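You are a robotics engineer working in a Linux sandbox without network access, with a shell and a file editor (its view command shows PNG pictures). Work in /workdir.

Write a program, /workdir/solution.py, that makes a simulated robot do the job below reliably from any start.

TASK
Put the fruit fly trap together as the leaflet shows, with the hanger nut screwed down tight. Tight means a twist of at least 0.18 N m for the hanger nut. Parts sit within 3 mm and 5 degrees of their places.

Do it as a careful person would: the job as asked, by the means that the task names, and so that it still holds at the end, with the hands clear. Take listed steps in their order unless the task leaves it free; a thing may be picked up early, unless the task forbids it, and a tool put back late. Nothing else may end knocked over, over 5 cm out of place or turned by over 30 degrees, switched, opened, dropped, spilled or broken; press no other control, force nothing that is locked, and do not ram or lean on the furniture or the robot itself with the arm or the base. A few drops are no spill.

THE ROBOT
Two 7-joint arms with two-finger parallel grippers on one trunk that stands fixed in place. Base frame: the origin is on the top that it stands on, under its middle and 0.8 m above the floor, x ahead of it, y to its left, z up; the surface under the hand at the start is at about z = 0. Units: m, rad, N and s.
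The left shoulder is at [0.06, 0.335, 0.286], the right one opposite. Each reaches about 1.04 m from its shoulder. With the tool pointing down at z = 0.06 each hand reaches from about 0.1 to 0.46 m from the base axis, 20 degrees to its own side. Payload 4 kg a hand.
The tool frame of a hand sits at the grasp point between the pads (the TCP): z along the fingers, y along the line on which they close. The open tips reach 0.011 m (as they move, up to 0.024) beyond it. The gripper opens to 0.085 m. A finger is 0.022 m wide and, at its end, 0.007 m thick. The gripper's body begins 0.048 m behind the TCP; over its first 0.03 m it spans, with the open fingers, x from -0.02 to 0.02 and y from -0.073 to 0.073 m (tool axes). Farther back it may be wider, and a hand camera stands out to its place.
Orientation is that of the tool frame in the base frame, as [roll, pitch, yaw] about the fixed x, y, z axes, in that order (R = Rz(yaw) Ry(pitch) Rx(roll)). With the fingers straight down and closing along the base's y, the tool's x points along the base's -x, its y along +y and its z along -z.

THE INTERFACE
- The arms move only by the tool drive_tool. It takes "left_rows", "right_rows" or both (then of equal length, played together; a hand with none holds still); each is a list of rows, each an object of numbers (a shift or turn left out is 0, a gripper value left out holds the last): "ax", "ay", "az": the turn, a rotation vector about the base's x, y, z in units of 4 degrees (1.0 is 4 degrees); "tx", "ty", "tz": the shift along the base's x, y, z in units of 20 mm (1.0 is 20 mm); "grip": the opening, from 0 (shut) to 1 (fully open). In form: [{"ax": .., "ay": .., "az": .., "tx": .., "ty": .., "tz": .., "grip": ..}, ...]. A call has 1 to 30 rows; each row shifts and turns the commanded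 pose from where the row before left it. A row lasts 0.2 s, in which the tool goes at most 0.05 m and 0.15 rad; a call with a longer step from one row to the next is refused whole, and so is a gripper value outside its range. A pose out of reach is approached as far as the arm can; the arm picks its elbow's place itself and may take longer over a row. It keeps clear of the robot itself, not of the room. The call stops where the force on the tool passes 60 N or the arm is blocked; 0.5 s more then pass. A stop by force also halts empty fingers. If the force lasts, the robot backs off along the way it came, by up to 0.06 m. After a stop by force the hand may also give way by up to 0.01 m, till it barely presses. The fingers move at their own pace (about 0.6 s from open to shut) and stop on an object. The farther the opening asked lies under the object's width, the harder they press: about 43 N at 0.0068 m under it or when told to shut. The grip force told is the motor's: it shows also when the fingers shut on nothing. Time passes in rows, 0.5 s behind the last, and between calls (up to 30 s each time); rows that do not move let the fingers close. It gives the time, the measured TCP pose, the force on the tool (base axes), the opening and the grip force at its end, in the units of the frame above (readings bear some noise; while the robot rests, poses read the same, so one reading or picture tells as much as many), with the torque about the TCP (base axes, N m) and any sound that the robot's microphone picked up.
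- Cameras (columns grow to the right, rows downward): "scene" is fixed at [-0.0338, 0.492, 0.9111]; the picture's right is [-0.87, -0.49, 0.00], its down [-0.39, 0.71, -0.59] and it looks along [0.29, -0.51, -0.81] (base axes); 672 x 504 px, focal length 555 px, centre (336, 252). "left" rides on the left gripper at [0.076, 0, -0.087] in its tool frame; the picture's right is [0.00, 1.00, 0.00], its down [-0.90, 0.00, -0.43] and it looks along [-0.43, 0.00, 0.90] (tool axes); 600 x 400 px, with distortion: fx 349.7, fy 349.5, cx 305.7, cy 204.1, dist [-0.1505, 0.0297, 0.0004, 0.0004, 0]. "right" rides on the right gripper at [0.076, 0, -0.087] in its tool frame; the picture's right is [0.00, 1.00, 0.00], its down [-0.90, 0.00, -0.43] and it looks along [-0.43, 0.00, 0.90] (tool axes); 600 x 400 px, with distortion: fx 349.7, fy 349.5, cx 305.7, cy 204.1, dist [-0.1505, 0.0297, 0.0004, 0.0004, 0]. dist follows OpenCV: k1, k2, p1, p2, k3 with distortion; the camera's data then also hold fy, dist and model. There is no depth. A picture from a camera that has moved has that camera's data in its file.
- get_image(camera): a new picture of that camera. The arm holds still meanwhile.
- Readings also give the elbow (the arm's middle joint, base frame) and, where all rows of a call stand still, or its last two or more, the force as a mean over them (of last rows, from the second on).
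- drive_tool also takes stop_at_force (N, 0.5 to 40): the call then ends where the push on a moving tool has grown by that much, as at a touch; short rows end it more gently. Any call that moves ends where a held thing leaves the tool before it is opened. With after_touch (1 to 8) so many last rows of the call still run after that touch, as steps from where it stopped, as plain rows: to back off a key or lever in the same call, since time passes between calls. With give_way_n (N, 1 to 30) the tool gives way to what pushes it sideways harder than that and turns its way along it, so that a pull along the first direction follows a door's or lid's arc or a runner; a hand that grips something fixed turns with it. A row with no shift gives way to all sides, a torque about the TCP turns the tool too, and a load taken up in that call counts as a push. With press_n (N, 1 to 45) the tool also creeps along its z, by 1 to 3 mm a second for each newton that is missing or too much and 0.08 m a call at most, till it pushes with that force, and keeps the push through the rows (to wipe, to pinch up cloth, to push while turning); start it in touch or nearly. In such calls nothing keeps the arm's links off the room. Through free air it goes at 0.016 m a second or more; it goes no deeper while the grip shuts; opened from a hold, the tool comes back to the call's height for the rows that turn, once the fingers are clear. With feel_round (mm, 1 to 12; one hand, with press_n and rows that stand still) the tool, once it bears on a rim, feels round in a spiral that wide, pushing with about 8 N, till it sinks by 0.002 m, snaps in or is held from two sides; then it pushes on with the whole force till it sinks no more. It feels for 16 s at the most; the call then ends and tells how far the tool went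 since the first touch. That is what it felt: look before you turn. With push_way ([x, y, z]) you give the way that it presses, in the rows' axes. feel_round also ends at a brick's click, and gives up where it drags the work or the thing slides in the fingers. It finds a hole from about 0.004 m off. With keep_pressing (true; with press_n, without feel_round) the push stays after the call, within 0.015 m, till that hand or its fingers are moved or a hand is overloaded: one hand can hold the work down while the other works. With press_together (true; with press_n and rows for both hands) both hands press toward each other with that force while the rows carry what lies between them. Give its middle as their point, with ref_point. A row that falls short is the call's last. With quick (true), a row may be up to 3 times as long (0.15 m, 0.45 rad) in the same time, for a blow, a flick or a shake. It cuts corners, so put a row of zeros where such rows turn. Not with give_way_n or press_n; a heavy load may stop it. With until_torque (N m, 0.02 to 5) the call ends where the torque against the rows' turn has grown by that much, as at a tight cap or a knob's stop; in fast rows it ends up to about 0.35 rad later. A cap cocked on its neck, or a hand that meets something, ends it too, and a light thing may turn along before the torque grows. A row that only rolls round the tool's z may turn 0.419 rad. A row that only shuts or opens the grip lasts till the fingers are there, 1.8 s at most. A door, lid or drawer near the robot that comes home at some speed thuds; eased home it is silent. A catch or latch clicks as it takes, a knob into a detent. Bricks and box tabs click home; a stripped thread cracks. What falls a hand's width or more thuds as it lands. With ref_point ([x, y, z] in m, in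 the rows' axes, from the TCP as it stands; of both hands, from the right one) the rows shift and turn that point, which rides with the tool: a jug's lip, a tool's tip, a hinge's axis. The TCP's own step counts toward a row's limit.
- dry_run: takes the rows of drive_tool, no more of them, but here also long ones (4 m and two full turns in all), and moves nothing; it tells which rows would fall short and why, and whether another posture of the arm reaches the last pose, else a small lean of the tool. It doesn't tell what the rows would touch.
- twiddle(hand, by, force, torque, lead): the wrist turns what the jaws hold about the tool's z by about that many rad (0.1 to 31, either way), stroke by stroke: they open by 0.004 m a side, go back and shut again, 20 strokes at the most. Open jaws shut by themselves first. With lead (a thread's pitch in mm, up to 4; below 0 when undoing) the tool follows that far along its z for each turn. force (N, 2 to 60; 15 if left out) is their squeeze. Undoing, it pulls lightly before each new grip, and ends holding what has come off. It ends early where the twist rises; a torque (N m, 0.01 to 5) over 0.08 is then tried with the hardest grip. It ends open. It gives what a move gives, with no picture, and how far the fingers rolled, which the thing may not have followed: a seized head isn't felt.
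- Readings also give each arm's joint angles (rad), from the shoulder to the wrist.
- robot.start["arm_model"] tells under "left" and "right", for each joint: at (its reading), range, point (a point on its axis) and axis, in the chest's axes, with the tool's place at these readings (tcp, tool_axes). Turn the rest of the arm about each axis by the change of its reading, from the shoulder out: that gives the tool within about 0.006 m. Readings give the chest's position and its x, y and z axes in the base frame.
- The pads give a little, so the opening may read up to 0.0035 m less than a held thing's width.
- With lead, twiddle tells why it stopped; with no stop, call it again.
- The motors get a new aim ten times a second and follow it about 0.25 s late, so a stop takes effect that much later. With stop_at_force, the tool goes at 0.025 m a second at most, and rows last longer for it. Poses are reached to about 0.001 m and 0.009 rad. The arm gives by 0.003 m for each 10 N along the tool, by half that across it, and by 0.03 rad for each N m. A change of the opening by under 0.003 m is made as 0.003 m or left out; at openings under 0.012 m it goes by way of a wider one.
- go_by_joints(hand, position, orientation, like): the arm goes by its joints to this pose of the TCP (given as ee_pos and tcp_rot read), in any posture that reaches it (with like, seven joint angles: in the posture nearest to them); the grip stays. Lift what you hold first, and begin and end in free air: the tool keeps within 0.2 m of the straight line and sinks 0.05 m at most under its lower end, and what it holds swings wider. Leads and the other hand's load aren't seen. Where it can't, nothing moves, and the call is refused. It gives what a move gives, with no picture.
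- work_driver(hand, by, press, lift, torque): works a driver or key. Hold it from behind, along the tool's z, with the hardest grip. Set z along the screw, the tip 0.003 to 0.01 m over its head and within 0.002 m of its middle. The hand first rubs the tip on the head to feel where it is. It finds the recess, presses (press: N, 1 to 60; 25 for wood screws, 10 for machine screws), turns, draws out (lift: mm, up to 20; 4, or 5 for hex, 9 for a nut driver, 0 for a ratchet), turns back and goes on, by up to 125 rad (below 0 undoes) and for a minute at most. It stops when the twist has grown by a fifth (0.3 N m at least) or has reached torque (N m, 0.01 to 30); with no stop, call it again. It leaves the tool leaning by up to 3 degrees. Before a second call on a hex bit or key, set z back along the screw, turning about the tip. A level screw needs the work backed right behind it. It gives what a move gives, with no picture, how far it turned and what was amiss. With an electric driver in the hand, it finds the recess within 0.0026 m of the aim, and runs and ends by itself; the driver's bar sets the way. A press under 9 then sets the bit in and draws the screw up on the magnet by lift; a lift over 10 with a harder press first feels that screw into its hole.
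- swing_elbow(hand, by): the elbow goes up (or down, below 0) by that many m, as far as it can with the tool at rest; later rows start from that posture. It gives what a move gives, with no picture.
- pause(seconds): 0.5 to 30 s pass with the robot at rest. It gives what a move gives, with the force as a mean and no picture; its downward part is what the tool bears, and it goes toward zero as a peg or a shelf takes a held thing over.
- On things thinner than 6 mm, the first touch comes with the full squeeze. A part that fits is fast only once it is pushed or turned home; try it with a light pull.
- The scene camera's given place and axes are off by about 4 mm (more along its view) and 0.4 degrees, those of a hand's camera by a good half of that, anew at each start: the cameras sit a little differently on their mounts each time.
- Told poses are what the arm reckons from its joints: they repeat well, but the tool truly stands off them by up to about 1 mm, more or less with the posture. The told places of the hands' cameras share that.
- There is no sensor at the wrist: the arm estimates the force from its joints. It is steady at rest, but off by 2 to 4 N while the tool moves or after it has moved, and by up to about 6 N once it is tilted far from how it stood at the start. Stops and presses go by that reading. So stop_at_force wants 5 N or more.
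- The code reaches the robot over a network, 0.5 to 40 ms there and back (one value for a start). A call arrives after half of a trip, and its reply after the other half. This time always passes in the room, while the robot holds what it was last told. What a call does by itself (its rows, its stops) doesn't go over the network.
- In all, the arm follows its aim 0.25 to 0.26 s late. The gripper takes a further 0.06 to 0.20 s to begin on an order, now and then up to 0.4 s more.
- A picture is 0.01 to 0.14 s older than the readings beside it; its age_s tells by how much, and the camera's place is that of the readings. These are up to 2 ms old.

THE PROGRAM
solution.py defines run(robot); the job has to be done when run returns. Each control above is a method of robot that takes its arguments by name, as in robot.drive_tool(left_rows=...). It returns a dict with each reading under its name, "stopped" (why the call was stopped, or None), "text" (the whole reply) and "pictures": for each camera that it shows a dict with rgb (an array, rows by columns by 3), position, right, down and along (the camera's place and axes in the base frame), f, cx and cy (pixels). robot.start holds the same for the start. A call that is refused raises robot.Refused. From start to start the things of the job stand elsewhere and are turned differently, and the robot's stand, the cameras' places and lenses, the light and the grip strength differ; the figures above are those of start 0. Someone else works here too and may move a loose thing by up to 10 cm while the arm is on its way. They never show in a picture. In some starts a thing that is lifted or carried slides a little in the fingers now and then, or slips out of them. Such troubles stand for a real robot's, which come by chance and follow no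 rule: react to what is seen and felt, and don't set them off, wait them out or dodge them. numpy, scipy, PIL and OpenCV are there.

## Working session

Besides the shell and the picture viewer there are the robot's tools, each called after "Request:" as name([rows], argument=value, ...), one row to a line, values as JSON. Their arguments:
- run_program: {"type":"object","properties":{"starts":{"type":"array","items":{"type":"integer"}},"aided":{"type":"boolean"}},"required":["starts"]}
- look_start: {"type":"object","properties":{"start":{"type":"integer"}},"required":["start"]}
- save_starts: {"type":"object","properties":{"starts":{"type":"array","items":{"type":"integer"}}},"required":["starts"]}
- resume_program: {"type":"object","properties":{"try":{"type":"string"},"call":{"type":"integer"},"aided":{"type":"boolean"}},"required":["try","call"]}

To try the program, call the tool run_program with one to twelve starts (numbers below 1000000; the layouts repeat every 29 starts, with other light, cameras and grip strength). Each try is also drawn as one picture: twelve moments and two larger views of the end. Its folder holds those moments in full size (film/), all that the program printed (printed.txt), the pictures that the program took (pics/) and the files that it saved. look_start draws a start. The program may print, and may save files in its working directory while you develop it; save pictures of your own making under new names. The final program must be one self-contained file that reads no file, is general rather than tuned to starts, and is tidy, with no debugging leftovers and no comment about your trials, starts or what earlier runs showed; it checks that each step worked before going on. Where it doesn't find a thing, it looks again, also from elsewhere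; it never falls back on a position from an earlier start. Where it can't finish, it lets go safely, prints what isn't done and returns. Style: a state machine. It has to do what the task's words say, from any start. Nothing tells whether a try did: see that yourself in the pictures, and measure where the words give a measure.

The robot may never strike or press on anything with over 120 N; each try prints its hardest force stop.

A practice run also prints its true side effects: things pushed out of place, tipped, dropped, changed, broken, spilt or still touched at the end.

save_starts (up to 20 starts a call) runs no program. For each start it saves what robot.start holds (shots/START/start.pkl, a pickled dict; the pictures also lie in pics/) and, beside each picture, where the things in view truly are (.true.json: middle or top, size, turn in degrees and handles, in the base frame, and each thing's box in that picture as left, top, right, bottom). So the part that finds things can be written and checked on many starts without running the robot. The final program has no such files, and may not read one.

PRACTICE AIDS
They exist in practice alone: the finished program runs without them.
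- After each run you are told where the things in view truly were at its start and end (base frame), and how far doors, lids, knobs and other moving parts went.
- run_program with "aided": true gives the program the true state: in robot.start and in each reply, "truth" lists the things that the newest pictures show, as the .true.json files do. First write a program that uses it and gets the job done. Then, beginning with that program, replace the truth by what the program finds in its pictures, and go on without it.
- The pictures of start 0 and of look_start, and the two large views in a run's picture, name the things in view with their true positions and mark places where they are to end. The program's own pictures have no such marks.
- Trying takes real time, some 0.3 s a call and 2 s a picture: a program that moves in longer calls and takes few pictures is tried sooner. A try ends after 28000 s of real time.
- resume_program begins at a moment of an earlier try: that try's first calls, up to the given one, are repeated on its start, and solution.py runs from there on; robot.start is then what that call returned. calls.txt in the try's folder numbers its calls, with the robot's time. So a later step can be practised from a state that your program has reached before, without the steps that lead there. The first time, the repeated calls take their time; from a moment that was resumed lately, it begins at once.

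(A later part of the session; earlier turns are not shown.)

```bash
cd /workdir && cat src/g_plan.py
```

```text
# ---------------------------------------------------------------- choosing poses

HEADINGS = np.arange(0, 360, 15)
SPINS = Rotation.from_euler("z", HEADINGS[:, None], degrees=True).as_matrix()
HOVER = 0.10
# Places in the picture (in focal lengths) where the trap shows past the fingers and their load,
# and the pairs of them that lie far enough apart to tell its distance.
CLEAR_PIXELS = np.array([(-0.45, 0.0), (-0.3, -0.22), (0.0, -0.3), (0.3, -0.22), (0.45, 0.0)])
PIXEL_PAIRS = np.array([(0, 4), (0, 3), (1, 4), (1, 3), (0, 2), (2, 4)])

# An arm and a pose of its hand; where a part is concerned, the grip and the part's pose in the hand.
Choice = namedtuple("Choice", "cost arm hand grip held", defaults=(None,) * 4)
NO_WAY = Choice(np.inf)


def cheapest(choices):
    return min(choices, key=lambda choice: choice.cost, default=NO_WAY)


def grip_frames(grip, spins):
    """The hand's poses in the part's frame, for these turns about the part's axis."""
    axes = np.array([hand_axes(spin, grip.lean) for spin in spins])
    point = grip.height * UP + grip.aside * axes[..., 1]
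    return Pose(point - (fingertip(grip.width) - grip.depth) * axes[..., 2], axes)


class Planner:
    """Weighs arms, grips and headings by reach and clearance, and shuns those that have failed."""

    def __init__(self, arms, bench):
        self.arms, self.bench, self.failures = arms, bench, []

    def best(self, arm, hands, grip=None, without=(), extra=0.0):
        """The cheapest of these poses; staying with the same arm, on its side and turned as it is counts for it."""
        cost = self.bench.cost(arm, hands, (grip.width, grip.opening) if grip else (OPEN,), without) + extra
        cost += 0.3 * arm.parked + 2 * np.maximum(-arm.side * hands.p[:, 1] - 0.1, 0)
        cost += 0.15 * np.linalg.norm(turn_between(arm.aim.R, hands.R), axis=1)
        for failed in self.failures:
            if failed.arm is arm:
                cost += 3 * hands.near(failed.hand, 0.04, 0.5)
        return Choice(cost.min(), arm, hands.pick(cost.argmin()), grip)

    def route(self, arm, goal, load):
        """Stations (pose, posture) to a place over the goal, with the swings between them clear of everything."""
        chain, over = arm.chain, arm.high(goal)
        end = chain.solve(stacked([over]), chain.solve(stacked([goal]))[0])[0][0]
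        halfway = chain.forward((arm.joints + end)[None] / 2)[0].pick(0)
        straight = (arm.aim.p + over.p) / 2
        places = (halfway.p, straight, (straight + np.r_[self.bench.board, straight[2]]) / 2)
        vias = [Pose(place + rise * UP, halfway.R) for place in places for rise in (0, 0.05, 0.1)]
        postures, strains = chain.solve(stacked(vias), np.tile((arm.joints + end) / 2, (len(vias), 1)))
        balls = np.vstack([hand_balls(arm.opening), np.c_[load, np.zeros(len(load))]])

        def merit(stations):
            joints = np.array([arm.joints] + [posture for _, posture in stations])
            centres = chain.forward(np.linspace(joints[:-1], joints[1:], 12).reshape(-1, 7))[0].place(balls[:, :3])
            over_rod = (centres[..., 2] - balls[:, 3]).min() - BOARD_TOP - BASE.shape.height
            room = min(self.bench.room(centres, balls[:, 3]).min(), over_rod, 0.025)
            return room - 0.003 * len(stations) - 0.002 * np.abs(np.diff(joints, axis=0)).max(1).sum()

        detours = [[(via, posture)] for via, posture, strain in zip(vias, postures, strains) if strain < np.inf]
        return max((stations + [(over, end)] for stations in [[]] + detours), key=merit)

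    def vantage(self, arm, target, height, lean, headings=HEADINGS):
        """A pose at this height from which the camera has the target before it."""
        axes = np.array([hand_axes(heading, lean) for heading in headings])
        return self.best(arm, arm.facing(target, height, axes, (0.0, -0.1)))

    def close_ups(self, arm, hover, points):
        """Up to two poses round this one, well apart, from which the camera has all the points in view."""
        shifts = np.vstack([np.zeros(3), 0.05 * SPINS[::3, :, 0] + 0.02 * UP, 0.09 * SPINS[::3, :, 0] + 0.03 * UP])
        hands = Pose(hover.p + shifts, np.array([hover.R] * len(shifts)))
        cost = self.bench.cost(arm, hands, (OPEN,)) + 10 * np.linalg.norm(shifts, axis=1)
        cost += [10 * (1 - arm.would_see(hand, points)) for hand in map(Pose, *hands)]
        first = cost.argmin()
        second = np.where(np.linalg.norm(shifts - shifts[first], axis=1) > 0.045, cost, np.inf)
        return [hands.pick(costs.argmin()) for costs in (cost, second) if costs.min() < np.inf]

    def viewing(self, arm, axes):
        """For each of these turns of the hand, the cost and the places of the best two looks at the trap."""
        hands = [arm.facing(self.bench.trap().at(0.06), arm.TRAVEL_HEIGHT, axes, pixel) for pixel in CLEAR_PIXELS]
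        costs = np.array([self.bench.cost(arm, poses, (OPEN,)) for poses in hands])[PIXEL_PAIRS].mean(1) / 2
        costs += 0.1 * np.arange(len(PIXEL_PAIRS))[:, None]
        return costs.min(0), stacked(hands).p[PIXEL_PAIRS[costs.argmin(0)], np.arange(len(axes))[:, None]]

    def at_rod(self, arm, part, grip, held):
        """The hand's pose with the part on its seat."""
        hands = Pose(self.bench.trap().at(part.seat + part.short), SPINS) @ held.inverse()
        return self.best(arm, hands, grip, (BASE.name, part.name), self.viewing(arm, hands.R)[0])._replace(held=held)

    def grasp(self, arm, part, pose, grip):
        """The best way to put this grip on the part, with the jaws closing about level."""
        by_eye = part.shape.eye and grip in part.grips
        spins = (0, 180) if by_eye else HEADINGS + math.degrees(math.atan2(pose.R[2, 1], pose.R[2, 0])) * (pose.tilt() > 2)
        hands = pose @ grip_frames(grip, spins)
        slant = np.abs(hands.R[:, 2, 1])
        without = (part.name, BASE.name) if self.bench.on_rod(pose) and grip in part.grips else (part.name,)
        choice = self.best(arm, hands, grip, without, np.where(slant < 0.3, 4 * slant, np.inf))
        return choice._replace(held=choice.hand.inverse() @ pose)

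    def pickup(self, part, pose, like=None):
        """The best grasp: one that leads straight onto the rod, else one to set the part down anew.

        With `like`, only the arm and the grip of that choice are weighed.
        """
        ends = [pose] + [pose @ Pose(part.shape.height * UP, euler("x", 180))] * part.two_ended
        best = NO_WAY
        arms, options = ([like.arm], [like.grip]) if like else (self.arms, part.grips + part.handling)
        for grip in options:
            detour = 0 if grip in part.grips else 4 if -40 < grip.lean < 70 else 8
            for arm, end in ((arm, end) for arm in arms for end in ends if detour < best.cost):
                choice = self.grasp(arm, part, end, grip)
                if choice.cost < best.cost:
                    onward = detour or self.at_rod(arm, part, grip, choice.held).cost
                    best = cheapest([best, choice._replace(cost=choice.cost + (onward if onward < np.inf else 4))])
        return best

    def free_spots(self, part):
        """Some places on the board with room for the part, well apart from each other."""
        spots = self.bench.board + shift_grid(0.3, 0.025, np.eye(2))
        spots = spots[(np.abs(spots - self.bench.board) < BOARD_HALF - part.shape.radius - 0.02).all(1)]
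        centres = np.c_[spots, np.full(len(spots), BOARD_TOP)][:, None]
        room = self.bench.room(centres, part.shape.radius, (part.name,))
        chosen = []
        for index in np.argsort(0.1 * np.abs(spots[:, 1]) - np.minimum(room, 0.07)):
            if room[index] > 0.015 and all(np.linalg.norm(spots[index] - other) > 0.07 for other in chosen):
                chosen.append(spots[index])
        return chosen[:5]

    def set_down(self, arm, part, grip, held):
        """Where and how to set the part down so that it is handier afterwards."""
        level = euler("z", heading_of(held.R.T))
        options = []
        for tilt in {0} | {90, -90} if 90 in part.tilts else {0}:
            for spot in self.free_spots(part):
                rests = stacked([resting(part.shape, axes, spot, BOARD_TOP) for axes in SPINS @ euler("y", tilt) @ level.T])
                for quarter in np.arange(len(SPINS)).reshape(4 if tilt else 1, -1):
                    options.append(self.best(arm, rests.pick(quarter) @ held.inverse(), grip, (part.name,),
                                             3 * bool(tilt) + np.linalg.norm(spot - arm.pose.p[:2])))
        options = sorted((choice for choice in options if choice.cost < np.inf), key=lambda choice: choice.cost)
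        return cheapest(choice._replace(cost=choice.cost + self.pickup(part, choice.hand @ held).cost) for choice in options[:6])
```

```bash
cd /workdir && cat src/h_job.py dev.py
```

```text
# ---------------------------------------------------------------- the job

State = Enum("State", "SURVEY LOCATE APPROACH GRASP SET_DOWN ALIGN THREAD TIGHTEN INSPECT RECOVER DONE")

# Parts that are easily told come first, so that their edges are not taken for those of the others.
SEEK_ORDER = (PLATE, SHIELD, HOLDER, RING, STRAINER, SLEEVE, NUT)
# Where to try the rod's tip next when a part's hole has missed it.
PROBES = [np.zeros(3)] + [radius * MM * euler("z", angle)[:, 0] for radius, angles in
                          ((2.2, range(0, 360, 60)), (4, range(30, 360, 60))) for angle in angles]
TIGHT = 0.34
MOST_STEPS, MOST_TROUBLES, MOST_STROKES = 45, 9, 18


class Job:
    """The state machine. Each state's method does one step, checks it, and names the next state."""

    def __init__(self, robot):
        self.robot = robot
        self.arms = [Arm(robot, "left"), Arm(robot, "right")]
        self.bench = Bench()
        self.planner = Planner(self.arms, self.bench)
        self.todo = list(ORDER)
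        self.choice = Choice(0.0, self.arms[0], self.arms[0].aim)
        self.hold = None
        self.surveyed = self.tightened = False
        self.steps, self.troubles, self.failed_in = 0, 0, None

    @property
    def part(self):
        return self.todo[0]

    @property
    def arm(self):
        return self.choice.arm

    def run(self):
        state = State.SURVEY
        while state is not State.DONE and self.steps < MOST_STEPS and self.troubles < MOST_TROUBLES:
            self.steps += 1
            try:
                state = getattr(self, state.name.lower())()
            except Exception as trouble:  # whatever has gone wrong, the hand must be got clear
                print(f"{self.part.name}, {state.name.lower()}: {trouble}")
                self.troubles += 1
                self.failed_in = self.failed_in if state is State.RECOVER else state
                state = State.RECOVER
        self.finish()

    # ---- moving and looking

    def travel(self, arm, goal, rise=0.0):
        """Goes up, over in the posture that suits the goal, and down to `rise` above it."""
        arm.rise()
        holding = self.hold and self.hold.arm is arm
        load = self.hold.held.place(self.part.shape.ring_points[::5]) if holding else np.empty((0, 3))
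        for station in self.planner.route(arm, goal, load):
            arm.swing(*station)
        arm.head_for(arm.high(goal))
        if goal.p[2] + rise < arm.TRAVEL_HEIGHT - 0.002:
            arm.confirm(arm.high(goal))
            arm.reach(goal.shifted(rise * UP))

    def go(self, choice, rise=0.0):
        """Takes the other arm out of the way and the chosen one to, or over, its pose."""
        if choice.cost == np.inf:
            raise Trouble("no pose of either hand will do")
        for arm in self.arms:
            if arm is not choice.arm and not arm.parked:
                self.travel(arm, arm.parking)
        self.choice = choice
        self.travel(choice.arm, choice.hand, rise)

    def look_over(self, arm, spots, lean=25):
        """Yields pictures of the work place round those spots that this arm's camera gets to."""
        for spot in spots:
            choice = self.planner.vantage(arm, np.r_[spot, BOARD_TOP], arm.TRAVEL_HEIGHT, lean)
            if choice.cost < np.inf:
                self.go(choice)
                yield arm.look()

    def look_for(self, part, spot):
        """Looks at this spot and then all over the work place, at a new slant each time, till the part is found."""
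        lean = (25, 0, 45)[self.troubles % 3]
        for arm in sorted(self.arms, key=lambda arm: arm is not self.arm):
            spots = [spot] * (arm is self.arm) + list(self.bench.lookouts(arm.side))
            views = []
            for view in self.look_over(arm, spots, lean):
                views = views[-1:] + [view]
                if self.seek(part, [views]):
                    return
        self.bench.decoys.clear()
        raise Trouble(f"the {part.name} is not to be seen")

    def look_round(self, spot):
        """Two pictures of a spot from different sides, so that the arm's shadow does not lie on it in both."""
        views, headings = [], HEADINGS
        for _ in range(2):
            choice = self.planner.vantage(self.arm, np.r_[spot, BOARD_TOP], self.arm.TRAVEL_HEIGHT, -10, headings)
            if choice.cost < np.inf:
                self.go(choice)
                views.append(self.arm.look())
                headings = HEADINGS[np.abs(wrapped(HEADINGS - heading_of(choice.hand.R))) > 80]
        return views

    def look_at_trap(self, axes):
        """Two pictures of the trap from different sides, with the hand turned alike, and like this if it can be."""
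        arm, options = self.arm, SPINS @ axes
        costs, places = self.planner.viewing(arm, options)
        best = (costs + np.abs(wrapped(HEADINGS)) / 20).argmin()
        if costs[best] == np.inf:
            raise Trouble("the camera has no room to look at the trap")
        views = []
        arm.rise()
        for place in sorted(places[best], key=lambda place: np.linalg.norm(place - arm.aim.p)):
            hand = Pose(place, options[best])
            if arm.aim.near(hand, 0.35, 0.2):
                arm.head_for(hand)
            else:
                self.travel(arm, hand)
            views.append(arm.look())
        return views

    def seek(self, part, sets, last=None):
        """Looks for a loose part in these sets of pictures and notes where it is; tells whether it was found.

        With the pose in which it was last, the search keeps to its surroundings, and less evidence will do right there.
        """
        low, high = (last.p[:2] - 0.13, last.p[:2] + 0.13) if last else self.bench.extent()
        found = max((search([view.without(self.bench.others(part)) for view in views], part, self.bench, low, high)
                     for views in sets), key=lambda found: found.support)
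        expected = last and found.pose and np.linalg.norm(found.pose.p - last.p) < 0.006
        if found.support < part.cue.sure * (0.75 if expected else 1):
            return False
        self.bench.things[part.name] = (part.shape, found.pose)
        return True

    def find_trap(self, views, *other_shapes):
        """Measures where the trap stands; tells how far that is from where it was thought to be."""
        known, pose = self.bench.things[BASE.name]
        views = [view.without(self.bench.others(BASE) + self.load(view)) for view in views]
        found = max((fit(views, shape, scan(views, shape, pose, across).pose, (0.003, 0.003, 0.002, 0.01, 0.01, 0.01))
                     for shape in (known, *other_shapes) for across in (0.003, 0.12)), key=lambda found: found.support)
        if found.support < BASE.cue.seated:
            raise Trouble("the trap is not to be seen")
        self.bench.things[BASE.name] = (known, Pose(np.r_[found.pose.p[:2], self.bench.level(found.pose.p)], pose.R))
        return np.linalg.norm((found.pose.p - pose.p)[:2])

    def load(self, view):
        return [(self.part.shape, view.hand @ self.hold.held)] if self.hold else []

    def measure_held(self, view):
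        """Measures how the part sits in the fingers."""
        if not self.arm.holds(self.hold.grip):
            raise Trouble("it has left the fingers")
        shape, pose = self.load(view)[0]
        starts = (pose, scan([view], shape, pose, 0.008, view.camera.R.T[:2]).pose)
        slack = (0.002, 0.001, 0.002, 0.5, 2.0, 0.5)
        found = max((fit([view], shape, start, slack, view.hand.R) for start in starts), key=lambda found: found.support)
        if found.support >= 0.3:
            self.hold = self.hold._replace(held=view.hand.inverse() @ found.pose)

    def let_go(self):
        self.arm.grip(self.hold.grip.opening)
        self.hold = None

    # ---- the states

    def survey(self):
        """Finds the base, calibrates both cameras on it, and finds the board and the parts."""
        self.bench.things.clear()
        self.look_for(BASE, self.bench.board)
        self.bench.board = self.bench.trap().p[:2]
        sets = []
        for arm in self.arms:
            self.calibrate(arm)
            sets.append(list(self.look_over(arm, self.bench.lookouts(arm.side)[:2])))
        self.bench.board = board_middle(sum(sets, []), self.bench.board)
        for part in SEEK_ORDER:
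            self.seek(part, sets)
        self.surveyed, self.troubles = True, 0
        return State.APPROACH

    def calibrate(self, arm):
        """Works out how the camera sits on its mount from pictures of the base from all round."""
        views, trap = [], Pose(np.r_[self.bench.trap().p[:2], BOARD_TOP], np.eye(3))
        for headings in (HEADINGS[4:9], HEADINGS[16:21]):
            self.go(self.planner.vantage(arm, trap.at(0.05), 0.16, -18, headings))
            views.append(arm.look())
        views += self.look_at_trap(hand_axes(heading_of(arm.aim.R), 37))
        found = fit(views, BASE.shape, trap, (0.005, 0.005, 0.0002, 0.01, 0.01, 0.01, 0.005, 0.005, 0.005, 0.7, 0.7, 0.7),
                    spreads=(14, 12, 10, 8, 6, 5, 4, 3, 2, 1.5, 1, 1))
        if found.support < BASE.cue.sure:
            raise Trouble("the pictures of the base do not agree")
        arm.mount_error = arm.mount_error @ found.mount
        self.bench.things[BASE.name] = (BASE.shape, found.pose)

    def locate(self):
        """Looks for the part, beginning where it was last."""
        _, last = self.bench.things.pop(self.part.name, (None, self.arm.pose))
        self.look_for(self.part, last.p[:2])
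        return State.APPROACH

    def approach(self):
        """Hovers over the part and measures it from two sides, till the grasp stays the same."""
        part, things = self.part, self.bench.things
        if part.name not in things:
            return State.LOCATE
        for _ in range(4):
            pose = things[part.name][1]
            planned = self.planner.pickup(part, pose)
            self.go(planned, HOVER)
            self.arm.grip(OPEN)
            views = []
            for hand in self.planner.close_ups(self.arm, self.arm.aim, pose.place(part.shape.ring_points)):
                self.arm.head_for(hand)
                views.append(self.arm.look())
            for waiting in (other for other in SEEK_ORDER if other in self.todo[1:] and other.name in things):
                self.seek(waiting, [views], things[waiting.name][1])
            middle = pose.at(part.shape.height / 2)[:2]
            if not (self.bench.on_rod(pose) or self.seek(part, [views], pose) or self.seek(part, [self.look_round(middle)], pose)):
                self.bench.decoys.append((*middle, 0.02))
                raise Trouble("it is not where it was seen")
            choice = self.planner.pickup(part, things[part.name][1], planned)
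            if choice.cost < np.inf and choice.hand.near(planned.hand, 0.025, 0.6):
                if not self.arm.aim.near(choice.hand.shifted(HOVER * UP), 0.12, 0.6):
                    self.go(choice, HOVER)
                self.choice = choice
                return State.GRASP
        raise Trouble("it does not keep its place")

    def grasp(self):
        """Goes down round the part, makes sure that it is still there, and shuts the fingers."""
        arm, part, (_, _, hand, grip, held) = self.arm, self.part, self.choice
        arm.grip(grip.opening)
        arm.reach(hand.shifted(HOVER * UP))
        if arm.lower(HOVER):
            raise Trouble("the fingers met something on the way down")
        found = fit([arm.look()], part.shape, hand @ held, (0.002, 0.002, 0.0005, 0.3, 0.3, 0.01))
        shift = (found.pose.p - (hand @ held).p) * (1, 1, 0)
        if found.support < 0.5 * part.cue.sure or np.linalg.norm(shift) > 0.006:
            raise Trouble("it is not between the fingers")
        if np.linalg.norm(shift) > 0.0012:
            arm.reach(hand.shifted(shift))
        arm.grip(0.0)
        if not arm.holds(grip):
            self.bench.decoys += [(*(hand @ held).at(part.shape.height / 2)[:2], 0.02)] * (arm.opening < 0.002)
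            raise Trouble(f"the fingers shut to {arm.opening / MM:.1f} mm")
        self.hold = self.choice
        on_rod = self.bench.on_rod(self.bench.things.pop(part.name)[1])
        if part is NUT and on_rod:
            return State.TIGHTEN
        arm.reach(arm.aim.shifted(0.03 * UP), step=0.015)
        return State.ALIGN if grip in part.grips else State.SET_DOWN

    def set_down(self):
        """Sets the part down on a free spot, upright if the grip allows."""
        arm, part = self.arm, self.part
        self.measure_held(arm.look())
        choice = self.planner.set_down(arm, part, self.hold.grip, self.hold.held)
        self.go(choice, HOVER)
        pose = choice.hand @ self.hold.held
        self.measure_held(arm.look())
        hand = pose @ self.hold.held.inverse()
        arm.reach(hand.shifted(HOVER * UP))
        touched = arm.lower(HOVER - 0.008) or arm.lower(0.012, step=0.002)
        if not arm.holds(self.hold.grip) or (touched and arm.pose.p[2] > hand.p[2] + 0.01):
            raise Trouble("it did not get down to the board")
        self.let_go()
        self.bench.things[part.name] = (part.shape, pose)
        arm.reach(arm.aim.shifted(HOVER * UP), step=0.02)
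        return State.APPROACH

    def align(self):
        """Measures the trap with the hand turned as it will be on the rod, so that the camera's errors cancel."""
        for _ in range(3):
            choice = self.planner.at_rod(self.arm, self.part, self.hold.grip, self.hold.held)
            if choice.cost == np.inf:
                return State.SET_DOWN
            self.choice = choice
            views = self.look_at_trap(choice.hand.R)
            self.measure_held(views[-1])
            if self.find_trap(views) < 0.015:
                return State.THREAD
        raise Trouble("the trap does not keep its place")

    def thread(self):
        """Lowers the part over the rod and down to its seat."""
        arm, part, trap, tip = self.arm, self.part, self.bench.trap(), BASE.shape.height
        axes, seat = (self.choice.hand @ self.choice.held).R, part.seat + part.short

        def hand_at(height, aside=0.0):
            return Pose(trap.at(height) + aside, axes) @ self.hold.held.inverse()

        def foot():
            return (arm.pose @ self.hold.held).p[2] - trap.p[2]

        self.travel(arm, hand_at(seat), tip + 0.008 - seat)
        self.measure_held(arm.look())
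        if part is NUT:
            arm.reach(hand_at(tip + 0.006, 0.008 * axes[:, 0]))
            if not arm.lower(0.012, step=0.002):
                raise Trouble("the rod's tip is not under it")
            tip = foot()
            arm.reach(arm.aim.shifted(0.005 * UP))
        entry = 0.008 if part is NUT else min(tip - seat - 0.008, 0.02)
        for probe in PROBES:
            arm.reach(hand_at(tip + 0.004, probe))
            if not arm.lower(entry + 0.004, step=0.002) or (part is NUT and foot() < tip - 0.002):
                break
            arm.reach(arm.aim.shifted((tip + 0.004 - foot()) * UP))
        else:
            raise Trouble("its hole does not find the rod")
        if not arm.holds(self.hold.grip):
            raise Trouble("it has left the fingers")
        if part is NUT:
            return State.TIGHTEN
        for nudge in PROBES[:7]:
            arm.reach(hand_at(foot(), probe + nudge))
            stopped = arm.lower(max(foot() - seat - 0.008, 0.0)) or arm.lower(foot() - seat + 0.003 * (not part.short), 0.002)
            if not stopped or foot() < seat + 0.003:
                break
            arm.reach(arm.aim.shifted(0.004 * UP))
        self.let_go()
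        return State.INSPECT

    def tighten(self):
        """Screws the nut down in half turns, pressing on it so that the base does not turn along."""
        arm, grip, axis = self.arm, self.hold.grip, None
        bearing = math.degrees(math.atan2(*(arm.pose.p - arm.chain.shoulder)[1::-1]))
        loose = [0.05]
        for stroke in range(MOST_STROKES):
            limit = np.median(loose) + TIGHT
            while (left := 90 + wrapped(heading_of(arm.pose.R) - bearing)) > 5:
                if arm.twist(left, 12 if stroke < 3 else 25, until_torque=TIGHT) or arm.torque[2] > limit:
                    if np.mean([(arm.twist(3, 32), arm.torque[2])[1] for _ in range(4)]) > limit:
                        self.tightened = True
                        self.let_go()
                        return State.INSPECT
            loose.append(arm.torque[2])
            if axis is None:
                axis = arm.pose.p + arm.pose.R[:, 0] * self.hold.held.at(NUT.shape.height / 2)[0]
            place, heading = np.r_[axis[:2], arm.pose.p[2]], heading_of(arm.pose.R)
            arm.grip(grip.opening)
            arm.head_for(arm.aim.shifted(0.02 * UP))
            arm.reach(*(Pose(place + 0.004 * UP, hand_axes(heading + angle, 0)) for angle in (90, 180)),
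                      Pose(place, hand_axes(heading + 180, 0)))
            arm.grip(0.0)
            if not arm.holds(grip):
                raise Trouble("the fingers have lost the eye")
        raise Trouble("it does not come tight")

    def inspect(self):
        """Looks whether the part has come to its seat."""
        part = self.part
        self.arm.rise()
        views = self.look_at_trap(hand_axes(heading_of(self.arm.aim.R), 25))
        grown = Shape(*self.bench.things[BASE.name][0].sections, *part.shape.raised(part.seat))
        self.find_trap(views, grown)
        trap = self.bench.trap()
        found = on_the_rod(views, part, trap)
        if found.support < part.cue.seated:
            raise Trouble("it is not on the trap")
        off = found.pose.p - trap.at(part.seat)
        if np.abs(off).max() > 0.003 or found.pose.tilt() > 4 or (part is NUT and not self.tightened):
            self.bench.things[part.name] = (part.shape, found.pose)
            raise Trouble(f"it sits {np.linalg.norm(off) / MM:.1f} mm and {found.pose.tilt():.0f} degrees off its seat")
        self.bench.things[BASE.name] = (grown, trap)
        print(f"{part.name}: in place")
        self.todo.pop(0)
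        self.steps = self.troubles = 0
        self.planner.failures.clear()
        self.bench.decoys.clear()
        return State.APPROACH if self.todo else State.DONE

    def recover(self):
        """Gets the hand clear after a step has failed, and takes the job up where it can."""
        arm = self.arm
        self.planner.failures.append(self.choice)
        arm.drive([{}])
        arm.aim = arm.pose
        if self.hold and arm.holds(self.hold.grip) and self.failed_in is not State.TIGHTEN:
            arm.rise()
            return State.ALIGN if self.troubles % 2 and self.hold.grip in self.part.grips else State.SET_DOWN
        self.hold = None
        if arm.opening < OPEN - 0.01:
            arm.grip(self.choice.grip.opening if self.choice.grip else OPEN)
        arm.rise()
        if not self.surveyed:
            return State.SURVEY
        if self.failed_in in (State.LOCATE, State.THREAD, State.TIGHTEN):
            return State.INSPECT
        return State.APPROACH if self.failed_in in (State.GRASP, State.INSPECT) else State.LOCATE

    def finish(self):
        """Puts down what is still held, takes the hands away, and says what is not done."""
        try:
            if self.hold and self.failed_in is not State.TIGHTEN and self.arm.holds(self.hold.grip):
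                self.set_down()
        except (Trouble, self.robot.Refused):
            self.arm.lower(self.arm.pose.p[2])
        if self.hold:
            self.let_go()
        try:
            self.travel(self.arm, self.arm.parking)
        except (Trouble, self.robot.Refused) as trouble:
            print(f"The hand stays where it is: {trouble}")
        missing = ", ".join(part.name for part in self.todo)
        print(f"Not done: {missing}." if missing else "The trap is together and the hanger nut is tight.")


def run(robot):
    Job(robot).run()


# ================================================================ DEV ONLY
import pickle as _pk, time as _tm, builtins as _bi, traceback as _tb, sys as _sys
_LOG = open("log.txt", "w")
_TN = {"base": "trap base", "sleeve": "trap sleeve"}
_D = dict(n=0, pic=0, t=0.0, truth={}, job=None, last=None, limit=1500, real=3600, t0=_tm.time())
def log(*a): _bi.print(f"[{_D['n']:3d} {_D['t']:5.0f}]", *a, file=_LOG, flush=True)
def print(*a): _bi.print(*a); log("PRINT", *a)
def mm(v): return np.round(np.asarray(v, float) * 1e3, 1).tolist()
class _Limit(BaseException): pass
class _Proxy:
    def __init__(s, r): s._r = r; s.start = r.start; s.Refused = r.Refused
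    def __getattr__(s, name):
        def call(**k):
            try: r = getattr(s._r, name)(**k)
            except s._r.Refused as e: _D['n'] += 1; log("REFUSED", name, str(e)[:150]); raise
            if r.get('t', 0) > _D['limit'] or _tm.time() - _D['t0'] > _D['real']: raise _Limit('dev time limit')
            _D['n'] += 1; _D['t'] = r.get('t', _D['t']); _D['last'] = r
            for t in r.get('truth') or []: _D['truth'][t['name']] = dict(t, at=_D['t'])
            h = k.get('hand') or k.get('camera') or ('left' if 'left_rows' in k else 'right')
            o = {a: b for a, b in k.items() if a in ('stop_at_force', 'press_n', 'until_torque')}
            rows = k.get(h + '_rows') or [{}]
            if name != 'get_image' and (r['stopped'] or o or 'grip' in rows[0] or 'sound' in r['text'] or name == 'go_by_joints'):
                R = Rotation.from_euler('xyz', r[h + '_tcp_rot']).as_matrix()
                snd = [l for l in r['text'].split('\n') if 'sound' in l]
                log('  ', name[:5], h[0], o or '', 'grip' * ('grip' in rows[0]), mm(r[h + '_ee_pos']), 'h%.0f' % heading_of(R), 'F', r[h + '_contact_force'], 'Tz', r[h + '_torque'][2], 'op', r[h + '_opening'], (r['stopped'] or '')[:110], *snd)
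            return r
        return call
_look = Arm.look
def _dlook(self):
    v = _look(self); j = _D['job']; _D['pic'] += 1; v.id = _D['pic']
    import zlib
    pic = dict(v.picture); pic['rgb'] = cv2.imencode('.png', pic['rgb'])[1].tobytes()
    _pk.dump(dict(picture=pic, camera=tuple(v.camera), hand=tuple(v.hand), opening=v.opening, arm=self.name, state=_D.get('state'), part=j.todo[0].name, call=_D['n'],
                  held=j.hold and tuple(j.hold.held), board=j.bench.board, things={k: tuple(p) for k, (s, p) in j.bench.things.items()}, done=[p.name for p in ORDER if p not in j.todo],
                  truth=_D['last'].get('truth')), open('v%03d.pkl' % v.id, 'wb'))
    return v
Arm.look = _dlook
def _err(name, pose, shape):
    t = _D['truth'].get(_TN.get(name, name))
    if not t or pose is None or t['at'] < _D['t'] - 60: return ''
    return 'ERR %s tilt %.0f/%s' % (mm(pose.at(shape.height / 2) - t['centre']), pose.tilt(), t.get('tilt'))
_search = search
def search(views, part, *a):
    r = _search(views, part, *a)
    if r.pose is not None and r.support > 0.2: log('  search', [v.id for v in views], part.name, 'sup %.2f' % r.support, mm(r.pose.at(part.shape.height / 2)), 't%.0f' % r.pose.tilt(), _err(part.name, r.pose, part.shape))
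    return r
_fit = fit
def fit(views, shape, pose, *a, **k):
    r = _fit(views, shape, pose, *a, **k); who = _sys._getframe(1); name = who.f_code.co_name
    if name == '<genexpr>': name = who.f_back.f_code.co_name
    if name == '<listcomp>': name = who.f_back.f_code.co_name
    if name not in ('measure', 'examine') and not (name == 'on_the_rod' and r.support < 0.4):
        p = next((p for p in (BASE,) + ORDER if p.shape is shape), BASE)
        log('  fit', name, [v.id for v in views], p.name, 'sup %.2f' % r.support, mm(r.pose.p), 'd', mm(r.pose.p - pose.p), 't%.1f' % r.pose.tilt(), _err(p.name, r.pose, p.shape), '' if r.mount is None else 'mount %s %s' % (mm(r.mount.p), mm(Rotation.from_matrix(r.mount.R).as_rotvec())))
    return r
def _wrap(name):
    f = getattr(Job, name)
    def g(self):
        _D['state'] = name; c = self.choice
        log('STATE', name, self.todo[0].name if self.todo else '', c.arm.name, c.grip.lean if c.grip else '', 'cost %.1f' % c.cost, 'cpu %.0f real %.0f' % (_tm.process_time(), _tm.time() - _D['t0']), 'board', mm(self.bench.board) if name == 'approach' else '')
        try: return f(self)
        except (Trouble, self.robot.Refused): raise
        except Exception: log('BUG', _tb.format_exc()); raise
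    setattr(Job, name, g)
for _s in State:
    if _s is not State.DONE: _wrap(_s.name.lower())
def run(robot):
    job = _D['job'] = Job(_Proxy(robot))
    log('clock', _tm.strftime('%H:%M:%S'))
    for t in robot.start.get('truth') or []: _D['truth'][t['name']] = dict(t, at=0.0)
    try:
        _setup(job)
        job.run()
    except _Limit: log('LIMIT'); _bi.print('DEV LIMIT')
    except Exception: log(_tb.format_exc()); raise
def _setup(job): pass
```

```bash
cd /workdir && cat src/a_geometry.py src/b_shapes.py
```

```text
"""Assembles the fruit fly trap: threads its parts onto the base's rod and screws the nut tight.

The parts are turned bodies, so each is found and measured by fitting the outline of its profile
to the edges in the hand cameras' pictures. Grips and arm postures are chosen by reach and
clearance. A state machine takes one part after the other and checks every step.
"""
import copy
import math
from collections import namedtuple
from enum import Enum

import cv2
import numpy as np
from scipy.spatial.transform import Rotation

MM = 0.001
OPEN = 0.085
UP = np.array([0.0, 0.0, 1.0])


# ---------------------------------------------------------------- geometry

class Pose(namedtuple("Pose", "p R")):
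    """A frame, or an array of frames: origin p and axes as the columns of R."""

    def __matmul__(self, other):
        return Pose(self.p + (self.R @ other.p[..., None])[..., 0], self.R @ other.R)

    def inverse(self):
        back = np.swapaxes(self.R, -1, -2)
        return Pose(-(back @ self.p[..., None])[..., 0], back)

    def place(self, points):
        return points @ np.swapaxes(self.R, -1, -2) + self.p[..., None, :]

    def at(self, height):
        return self.p + height * self.R[..., 2]

    def shifted(self, by):
        return Pose(self.p + by, self.R)

    def pick(self, index):
        return Pose(self.p[index], self.R[index])

    def near(self, other, distance, angle):
        return ((np.linalg.norm(self.p - other.p, axis=-1) < distance)
                & (np.linalg.norm(turn_between(self.R, other.R), axis=-1) < angle))

    def tilt(self):
        return math.degrees(math.acos(np.clip(self.R[2, 2], -1, 1)))


def stacked(poses):
    return Pose(np.array([pose.p for pose in poses]), np.array([pose.R for pose in poses]))


def unit(v):
    return v / np.maximum(np.linalg.norm(v, axis=-1, keepdims=True), 1e-12)


def turn(vector):
    return Rotation.from_rotvec(vector).as_matrix()


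def turn_between(start, end):
    return Rotation.from_matrix(end @ np.swapaxes(start, -1, -2)).as_rotvec()


def euler(axes, *degrees):
    return Rotation.from_euler(axes, degrees, degrees=True).as_matrix().reshape(3, 3)


def hand_axes(heading, lean):
    """Tool axes with the fingers down, leaning by `lean` degrees toward the camera's side."""
    return euler("ZYX", heading, -lean, 180)


def heading_of(axes):
    return math.degrees(math.atan2(axes[0, 1], -axes[1, 1]))


def wrapped(degrees):
    return (degrees + 180) % 360 - 180


def fingertip(opening):
    """How far the fingertips reach beyond the TCP at this opening."""
    return math.sqrt(0.0572 ** 2 - (0.0371 - (OPEN - max(opening, 0.011)) / 2) ** 2) - 0.0326


# ---------------------------------------------------------------- the parts

# How each material differs from the grey surroundings in RGB: not at all where that depends on the light.
TINTS = {
    "ground": (0, 0, 0), "red": (1, -0.5, -0.5), "green": (-0.2, 0.4, -0.2), "yellow": (0.5, 0.5, -1),
    "purple": (0.15, -0.35, 0.2), "black": (-0.3, -0.3, -0.3), "steel": (0, 0, 0), "grid": (0, 0, 0), "clear": (0, 0, 0),
}
MATERIALS = list(TINTS)
TINT_TABLE = np.array(list(TINTS.values()))

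Outline = namedtuple("Outline", "points tangents tints")


class Shape:
    """A turned body, given as (material, polygon of (radius, height) in mm) sections."""

    def __init__(self, *sections, eye=None):
        self.sections, self.eye = sections, eye
        sides = [(*a, *b, MATERIALS.index(material), section) for section, (material, polygon) in enumerate(sections)
                 for a, b in zip(polygon, polygon[1:] + polygon[:1]) if a[0] or b[0]]
        table = np.array(sides, float)
        self.r0, self.z0, self.r1, self.z1 = table[:, :4].T * MM
        self.material = table[:, 4].astype(int)
        self.material[(self.material == MATERIALS.index("grid")) & (self.r0 == self.r1)] = MATERIALS.index("black")
        self.solid = self.material != MATERIALS.index("clear")
        self.slope = np.arctan2(self.z1 - self.z0, self.r1 - self.r0)
        self.radius = self.r0.max()
        self.height = (eye[0] + eye[1] + eye[2]) * MM if eye else self.z0.max()
        rings = [(r, z, m, s, a) for r, z, m, s in zip(self.r0, self.z0, self.material, table[:, 5]) if r > 0
                 for a in np.linspace(0, 2 * np.pi, int(np.clip(1500 * r, 14, 56)), endpoint=False)]
        r, z, self.ring_material, self.ring_section, angle = np.array(rings).T
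        self.ring_points = np.column_stack([r * np.cos(angle), r * np.sin(angle), z])
        self.ring_tangents = np.column_stack([-np.sin(angle), np.cos(angle), 0 * z])

    def raised(self, height):
        return [(material, [(r, z + height / MM) for r, z in polygon]) for material, polygon in self.sections]

    def _hits(self, eye, rays, piercing=False):
        """For each ray, the distance to the first side and that side's index (-1: none); piercing rays pass clear sides."""
        rise = self.z1 - self.z0
        flat = np.abs(rise) < 1e-9
        k = (self.r1 - self.r0) / np.where(flat, 1, rise)
        dx, dy, dz = rays.T[:, :, None]
        r_eye = self.r0 + k * (eye[2] - self.z0)
        a = dx * dx + dy * dy - (k * dz) ** 2
        b = eye[0] * dx + eye[1] * dy - r_eye * k * dz
        c = eye[0] ** 2 + eye[1] ** 2 - r_eye ** 2
        with np.errstate(invalid="ignore", divide="ignore"):
            root = np.sqrt(b * b - a * c)
            t = np.where(flat, (self.z0 - eye[2]) / dz, [(-b - root) / a, (-b + root) / a])
            share = np.where(flat, (np.hypot(eye[0] + t * dx, eye[1] + t * dy) - self.r0) / (self.r1 - self.r0),
                             (eye[2] + t * dz - self.z0) / rise)
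            t = np.where((t > 0) & (share >= 0) & (share <= 1) & (self.solid | ~np.c_[piercing]), t, np.inf).min(0)
        distance = t.min(1)
        return distance, np.where(np.isfinite(distance), t.argmin(1), -1)

    def _flanks(self, eye):
        """Points on the lines along which the cylinders and cones turn away from the eye."""
        found = [np.empty((0, 7))]
        for r0, z0, r1, z1, material in zip(self.r0, self.z0, self.r1, self.z1, self.material):
            if abs(z1 - z0) < 6 * MM:
                continue
            cosine = (r0 + (r1 - r0) * (eye[2] - z0) / (z1 - z0)) / max(math.hypot(*eye[:2]), 1e-9)
            if abs(cosine) < 0.97:
                count = int(min(abs(z1 - z0) / (3 * MM), 16) * math.hypot(*unit(eye)[:2])) + 2
                share = (np.arange(count)[:, None] + 0.5) / count
                for angle in math.atan2(eye[1], eye[0]) + np.array([-1, 1]) * math.acos(cosine):
                    a, b = (np.array([r * math.cos(angle), r * math.sin(angle), z]) for r, z in ((r0, z0), (r1, z1)))
                    found.append(np.c_[a + share * (b - a), np.tile([*unit(b - a), material], (count, 1))])
        return np.vstack(found)

    def _eye_outline(self, eye):
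        """Both edges of the ring that stands on the nut in its x-z plane."""
        height, radius, wire = np.array(self.eye) * MM
        angle = np.radians(np.arange(-30, 211, 12))
        middle = np.column_stack([radius * np.cos(angle), 0 * angle, height + radius * np.sin(angle)])
        along = np.column_stack([-np.sin(angle), 0 * angle, np.cos(angle)])
        side = unit(np.cross(middle - eye, along))
        points, along = np.vstack([middle - wire * side, middle + wire * side]), np.vstack([along, -along])
        distance, behind = self._hits(eye, unit(points - eye))
        gaps = np.linalg.norm(np.cross(middle[None] - eye, unit(points - eye)[:, None]), axis=2).min(1)
        seen = (distance > np.linalg.norm(points - eye, axis=1)) & (gaps > 0.8 * wire)
        tints = np.where(behind[:, None] < 0, TINTS["black"], 0.0)
        return points[seen], along[seen], tints[seen]

    def outline(self, eye):
        """The edges seen from the eye (in the body's frame), with the change of tint across each."""
        flanks = self._flanks(eye)
        points, tangents = np.vstack([self.ring_points, flanks[:, :3]]), np.vstack([self.ring_tangents, flanks[:, 3:6]])
        clear = np.r_[self.ring_material, flanks[:, 6]] == MATERIALS.index("clear")
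        side = 0.2 * MM * unit(np.cross(points - eye, tangents))
        (far_a, a), (far_b, b) = (self._hits(eye, unit(points + s * side - eye), clear) for s in (-1, 1))
        seen = np.maximum(far_a, far_b) > np.linalg.norm(points - eye, axis=1) - MM
        material_a, material_b = (np.where(i < 0, 0, self.material[i]) for i in (a, b))
        alike = (material_a == material_b) & ((a < 0) | (np.abs(np.sin(self.slope[a] - self.slope[b])) < 0.2))
        tints = np.where(clear[:, None], 0.0, TINT_TABLE[material_b] - TINT_TABLE[material_a])
        keep = seen & (clear | ~alike)
        parts = [(points[keep], tangents[keep], tints[keep])] + ([self._eye_outline(eye)] if self.eye else [])
        points, tangents, tints = (np.vstack(column) for column in zip(*parts))
        return Outline(points, tangents, unit(tints))


def tube(inner, outer, bottom, top):
    return [(inner, bottom), (outer, bottom), (outer, top), (inner, top)]


# A way to hold a part: the hand's lean from the part's axis (degrees), the height on the part and
# the distance from its axis of the point held, how far behind the fingertips that point lies,
# the part's width there, and the opening with which the fingers go round it.
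Grip = namedtuple("Grip", "lean height aside depth width opening")

# How a part shows from above: its colour or pattern, at which height and between which radii,
# and the support that its outline needs to be believed where it lies about, and on its seat.
Cue = namedtuple("Cue", "kind level inner outer sure seated")

# seat: the height of its foot above the base's when it is in place.  tilts: how it may come to rest.
# grips: those with which it can go onto the rod.  handling: those with which it can only be moved
# or stood up.  short: how far above its seat the hand stops lowering it.
Part = namedtuple("Part", "name shape seat cue tilts grips handling short two_ended", defaults=((), (), 0.0, False))


def grips(leans, *millimetres):
    return tuple(Grip(lean, *np.array(millimetres) * MM) for lean in leans)


BASE = Part("base",
            Shape(("red", [(0, 0), (48.9, 0), (48.9, 35.5), (46.3, 35.5), (46.3, 29.5), (42.3, 29.5), (41, 3), (9, 3),
                           (9, 16), (0, 16)]), ("steel", tube(0, 3.7, 16, 157))),
            0.0, Cue("red", 0.025, 0, 0.049, 0.45, 0.27), (0,))
STRAINER = Part("strainer disc",
                Shape(("grid", tube(4.3, 10.3, 0, 24)),
                      *(("grid", tube(r - 1.3, r + 1.3, 0, 2.6)) for r in (16.2, 23.6, 31.1, 38.7))),
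                0.016, Cue("rings", 0.002, 0.013, 0.041, 0.3, 0.33), (0, 14),
                grips((37, 46), 21, 0, 10, 20.5, 40), grips((18, 0, -18), 18, 0, 8, 20.5, 40), 0.004)
HOLDER = Part("lure holder",
              Shape(("yellow", [(4.4, 0), (20.7, 0), (20.7, 20), (17.8, 20), (17.8, 2.8), (4.4, 2.8)])),
              0.040, Cue("yellow", 0.012, 0, 0.021, 0.45, 0.35), (0, 35, 90, 145, 180),
              grips((37, 46, 55), 16, 0, 9, 42, 60),
              grips((18, 0, -18, -35, 70, 90, 110), 14, 0, 7, 42, 60) + grips((128, 145, 180, 215), 6, 0, 7, 42, 60))
RING = Part("lure ring", Shape(("purple", [(4.3, 0), (14.2, 0), (15, 0.8), (15, 31.2), (14.2, 32), (4.3, 32)])),
            0.043, Cue("purple", 0.018, 0, 0.017, 0.36, 0.38), (0, 45, 90),
            grips((37, 46, 55), 27, 0, 8, 29.5, 48), grips((18, 0, -18, -35, 68, 90, -60), 22, 0, 6, 29.5, 48), 0.007, True)
SLEEVE = Part("sleeve", Shape(("clear", tube(41.8, 44.4, 0, 68))),
              0.030, Cue("rings", 0.068, 0.040, 0.046, 0.36, 0.53), (0, 10),
              grips((22,), 58, 43.6, 9, 4.5, 22) + grips((22,), 58, -43.6, 9, 4.5, 22),
              grips((0,), 58, 43.6, 9, 4.5, 22) + grips((0,), 58, -43.6, 9, 4.5, 22), two_ended=True)
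PLATE = Part("entry plate",
             Shape(("red", [(4.3, 0), (41, 0), (41, 7.5), (48, 7.5), (48, 9), (12.6, 9), (12.6, 32), (4.3, 32)])),
             0.092, Cue("red", 0.010, 0, 0.048, 0.5, 0.45), (0, 12),
             grips((37, 46), 28, 0, 10, 25, 44), grips((18, 0, -18), 25, 0, 8, 25, 44))
SHIELD = Part("rain shield",
              Shape(("green", [(4.3, 14), (55, 0), (57.8, 0), (57.8, 2.2), (11.6, 16.2), (11.6, 36), (4.3, 36)])),
              0.110, Cue("green", 0.008, 0, 0.058, 0.35, 0.35), (0, 10),
              grips((37, 46), 33, 0, 10, 24.5, 44), grips((18, 0, -18), 31, 0, 8, 24.5, 44))
NUT = Part("hanger nut",
           Shape(("black", [(4, 0), (13.9, 0), (13.9, 16), (12, 17.8), (0, 17.8), (0, 12), (4, 12)]), eye=(26, 8.5, 2.3)),
           0.146, Cue("dark", 0.014, 0, 0.016, 0.52, 0.4), (0, 90), grips((0,), 27, 0, 8, 4.8, 38),
           grips((55, 64, -26, -35), 14.5, 0, 6, 27.4, 45) + grips((90, 120, 145, -60, -90, -125), 9, 0, 5, 27.4, 45), 0.007)
ORDER = (STRAINER, HOLDER, RING, SLEEVE, PLATE, SHIELD, NUT)
```

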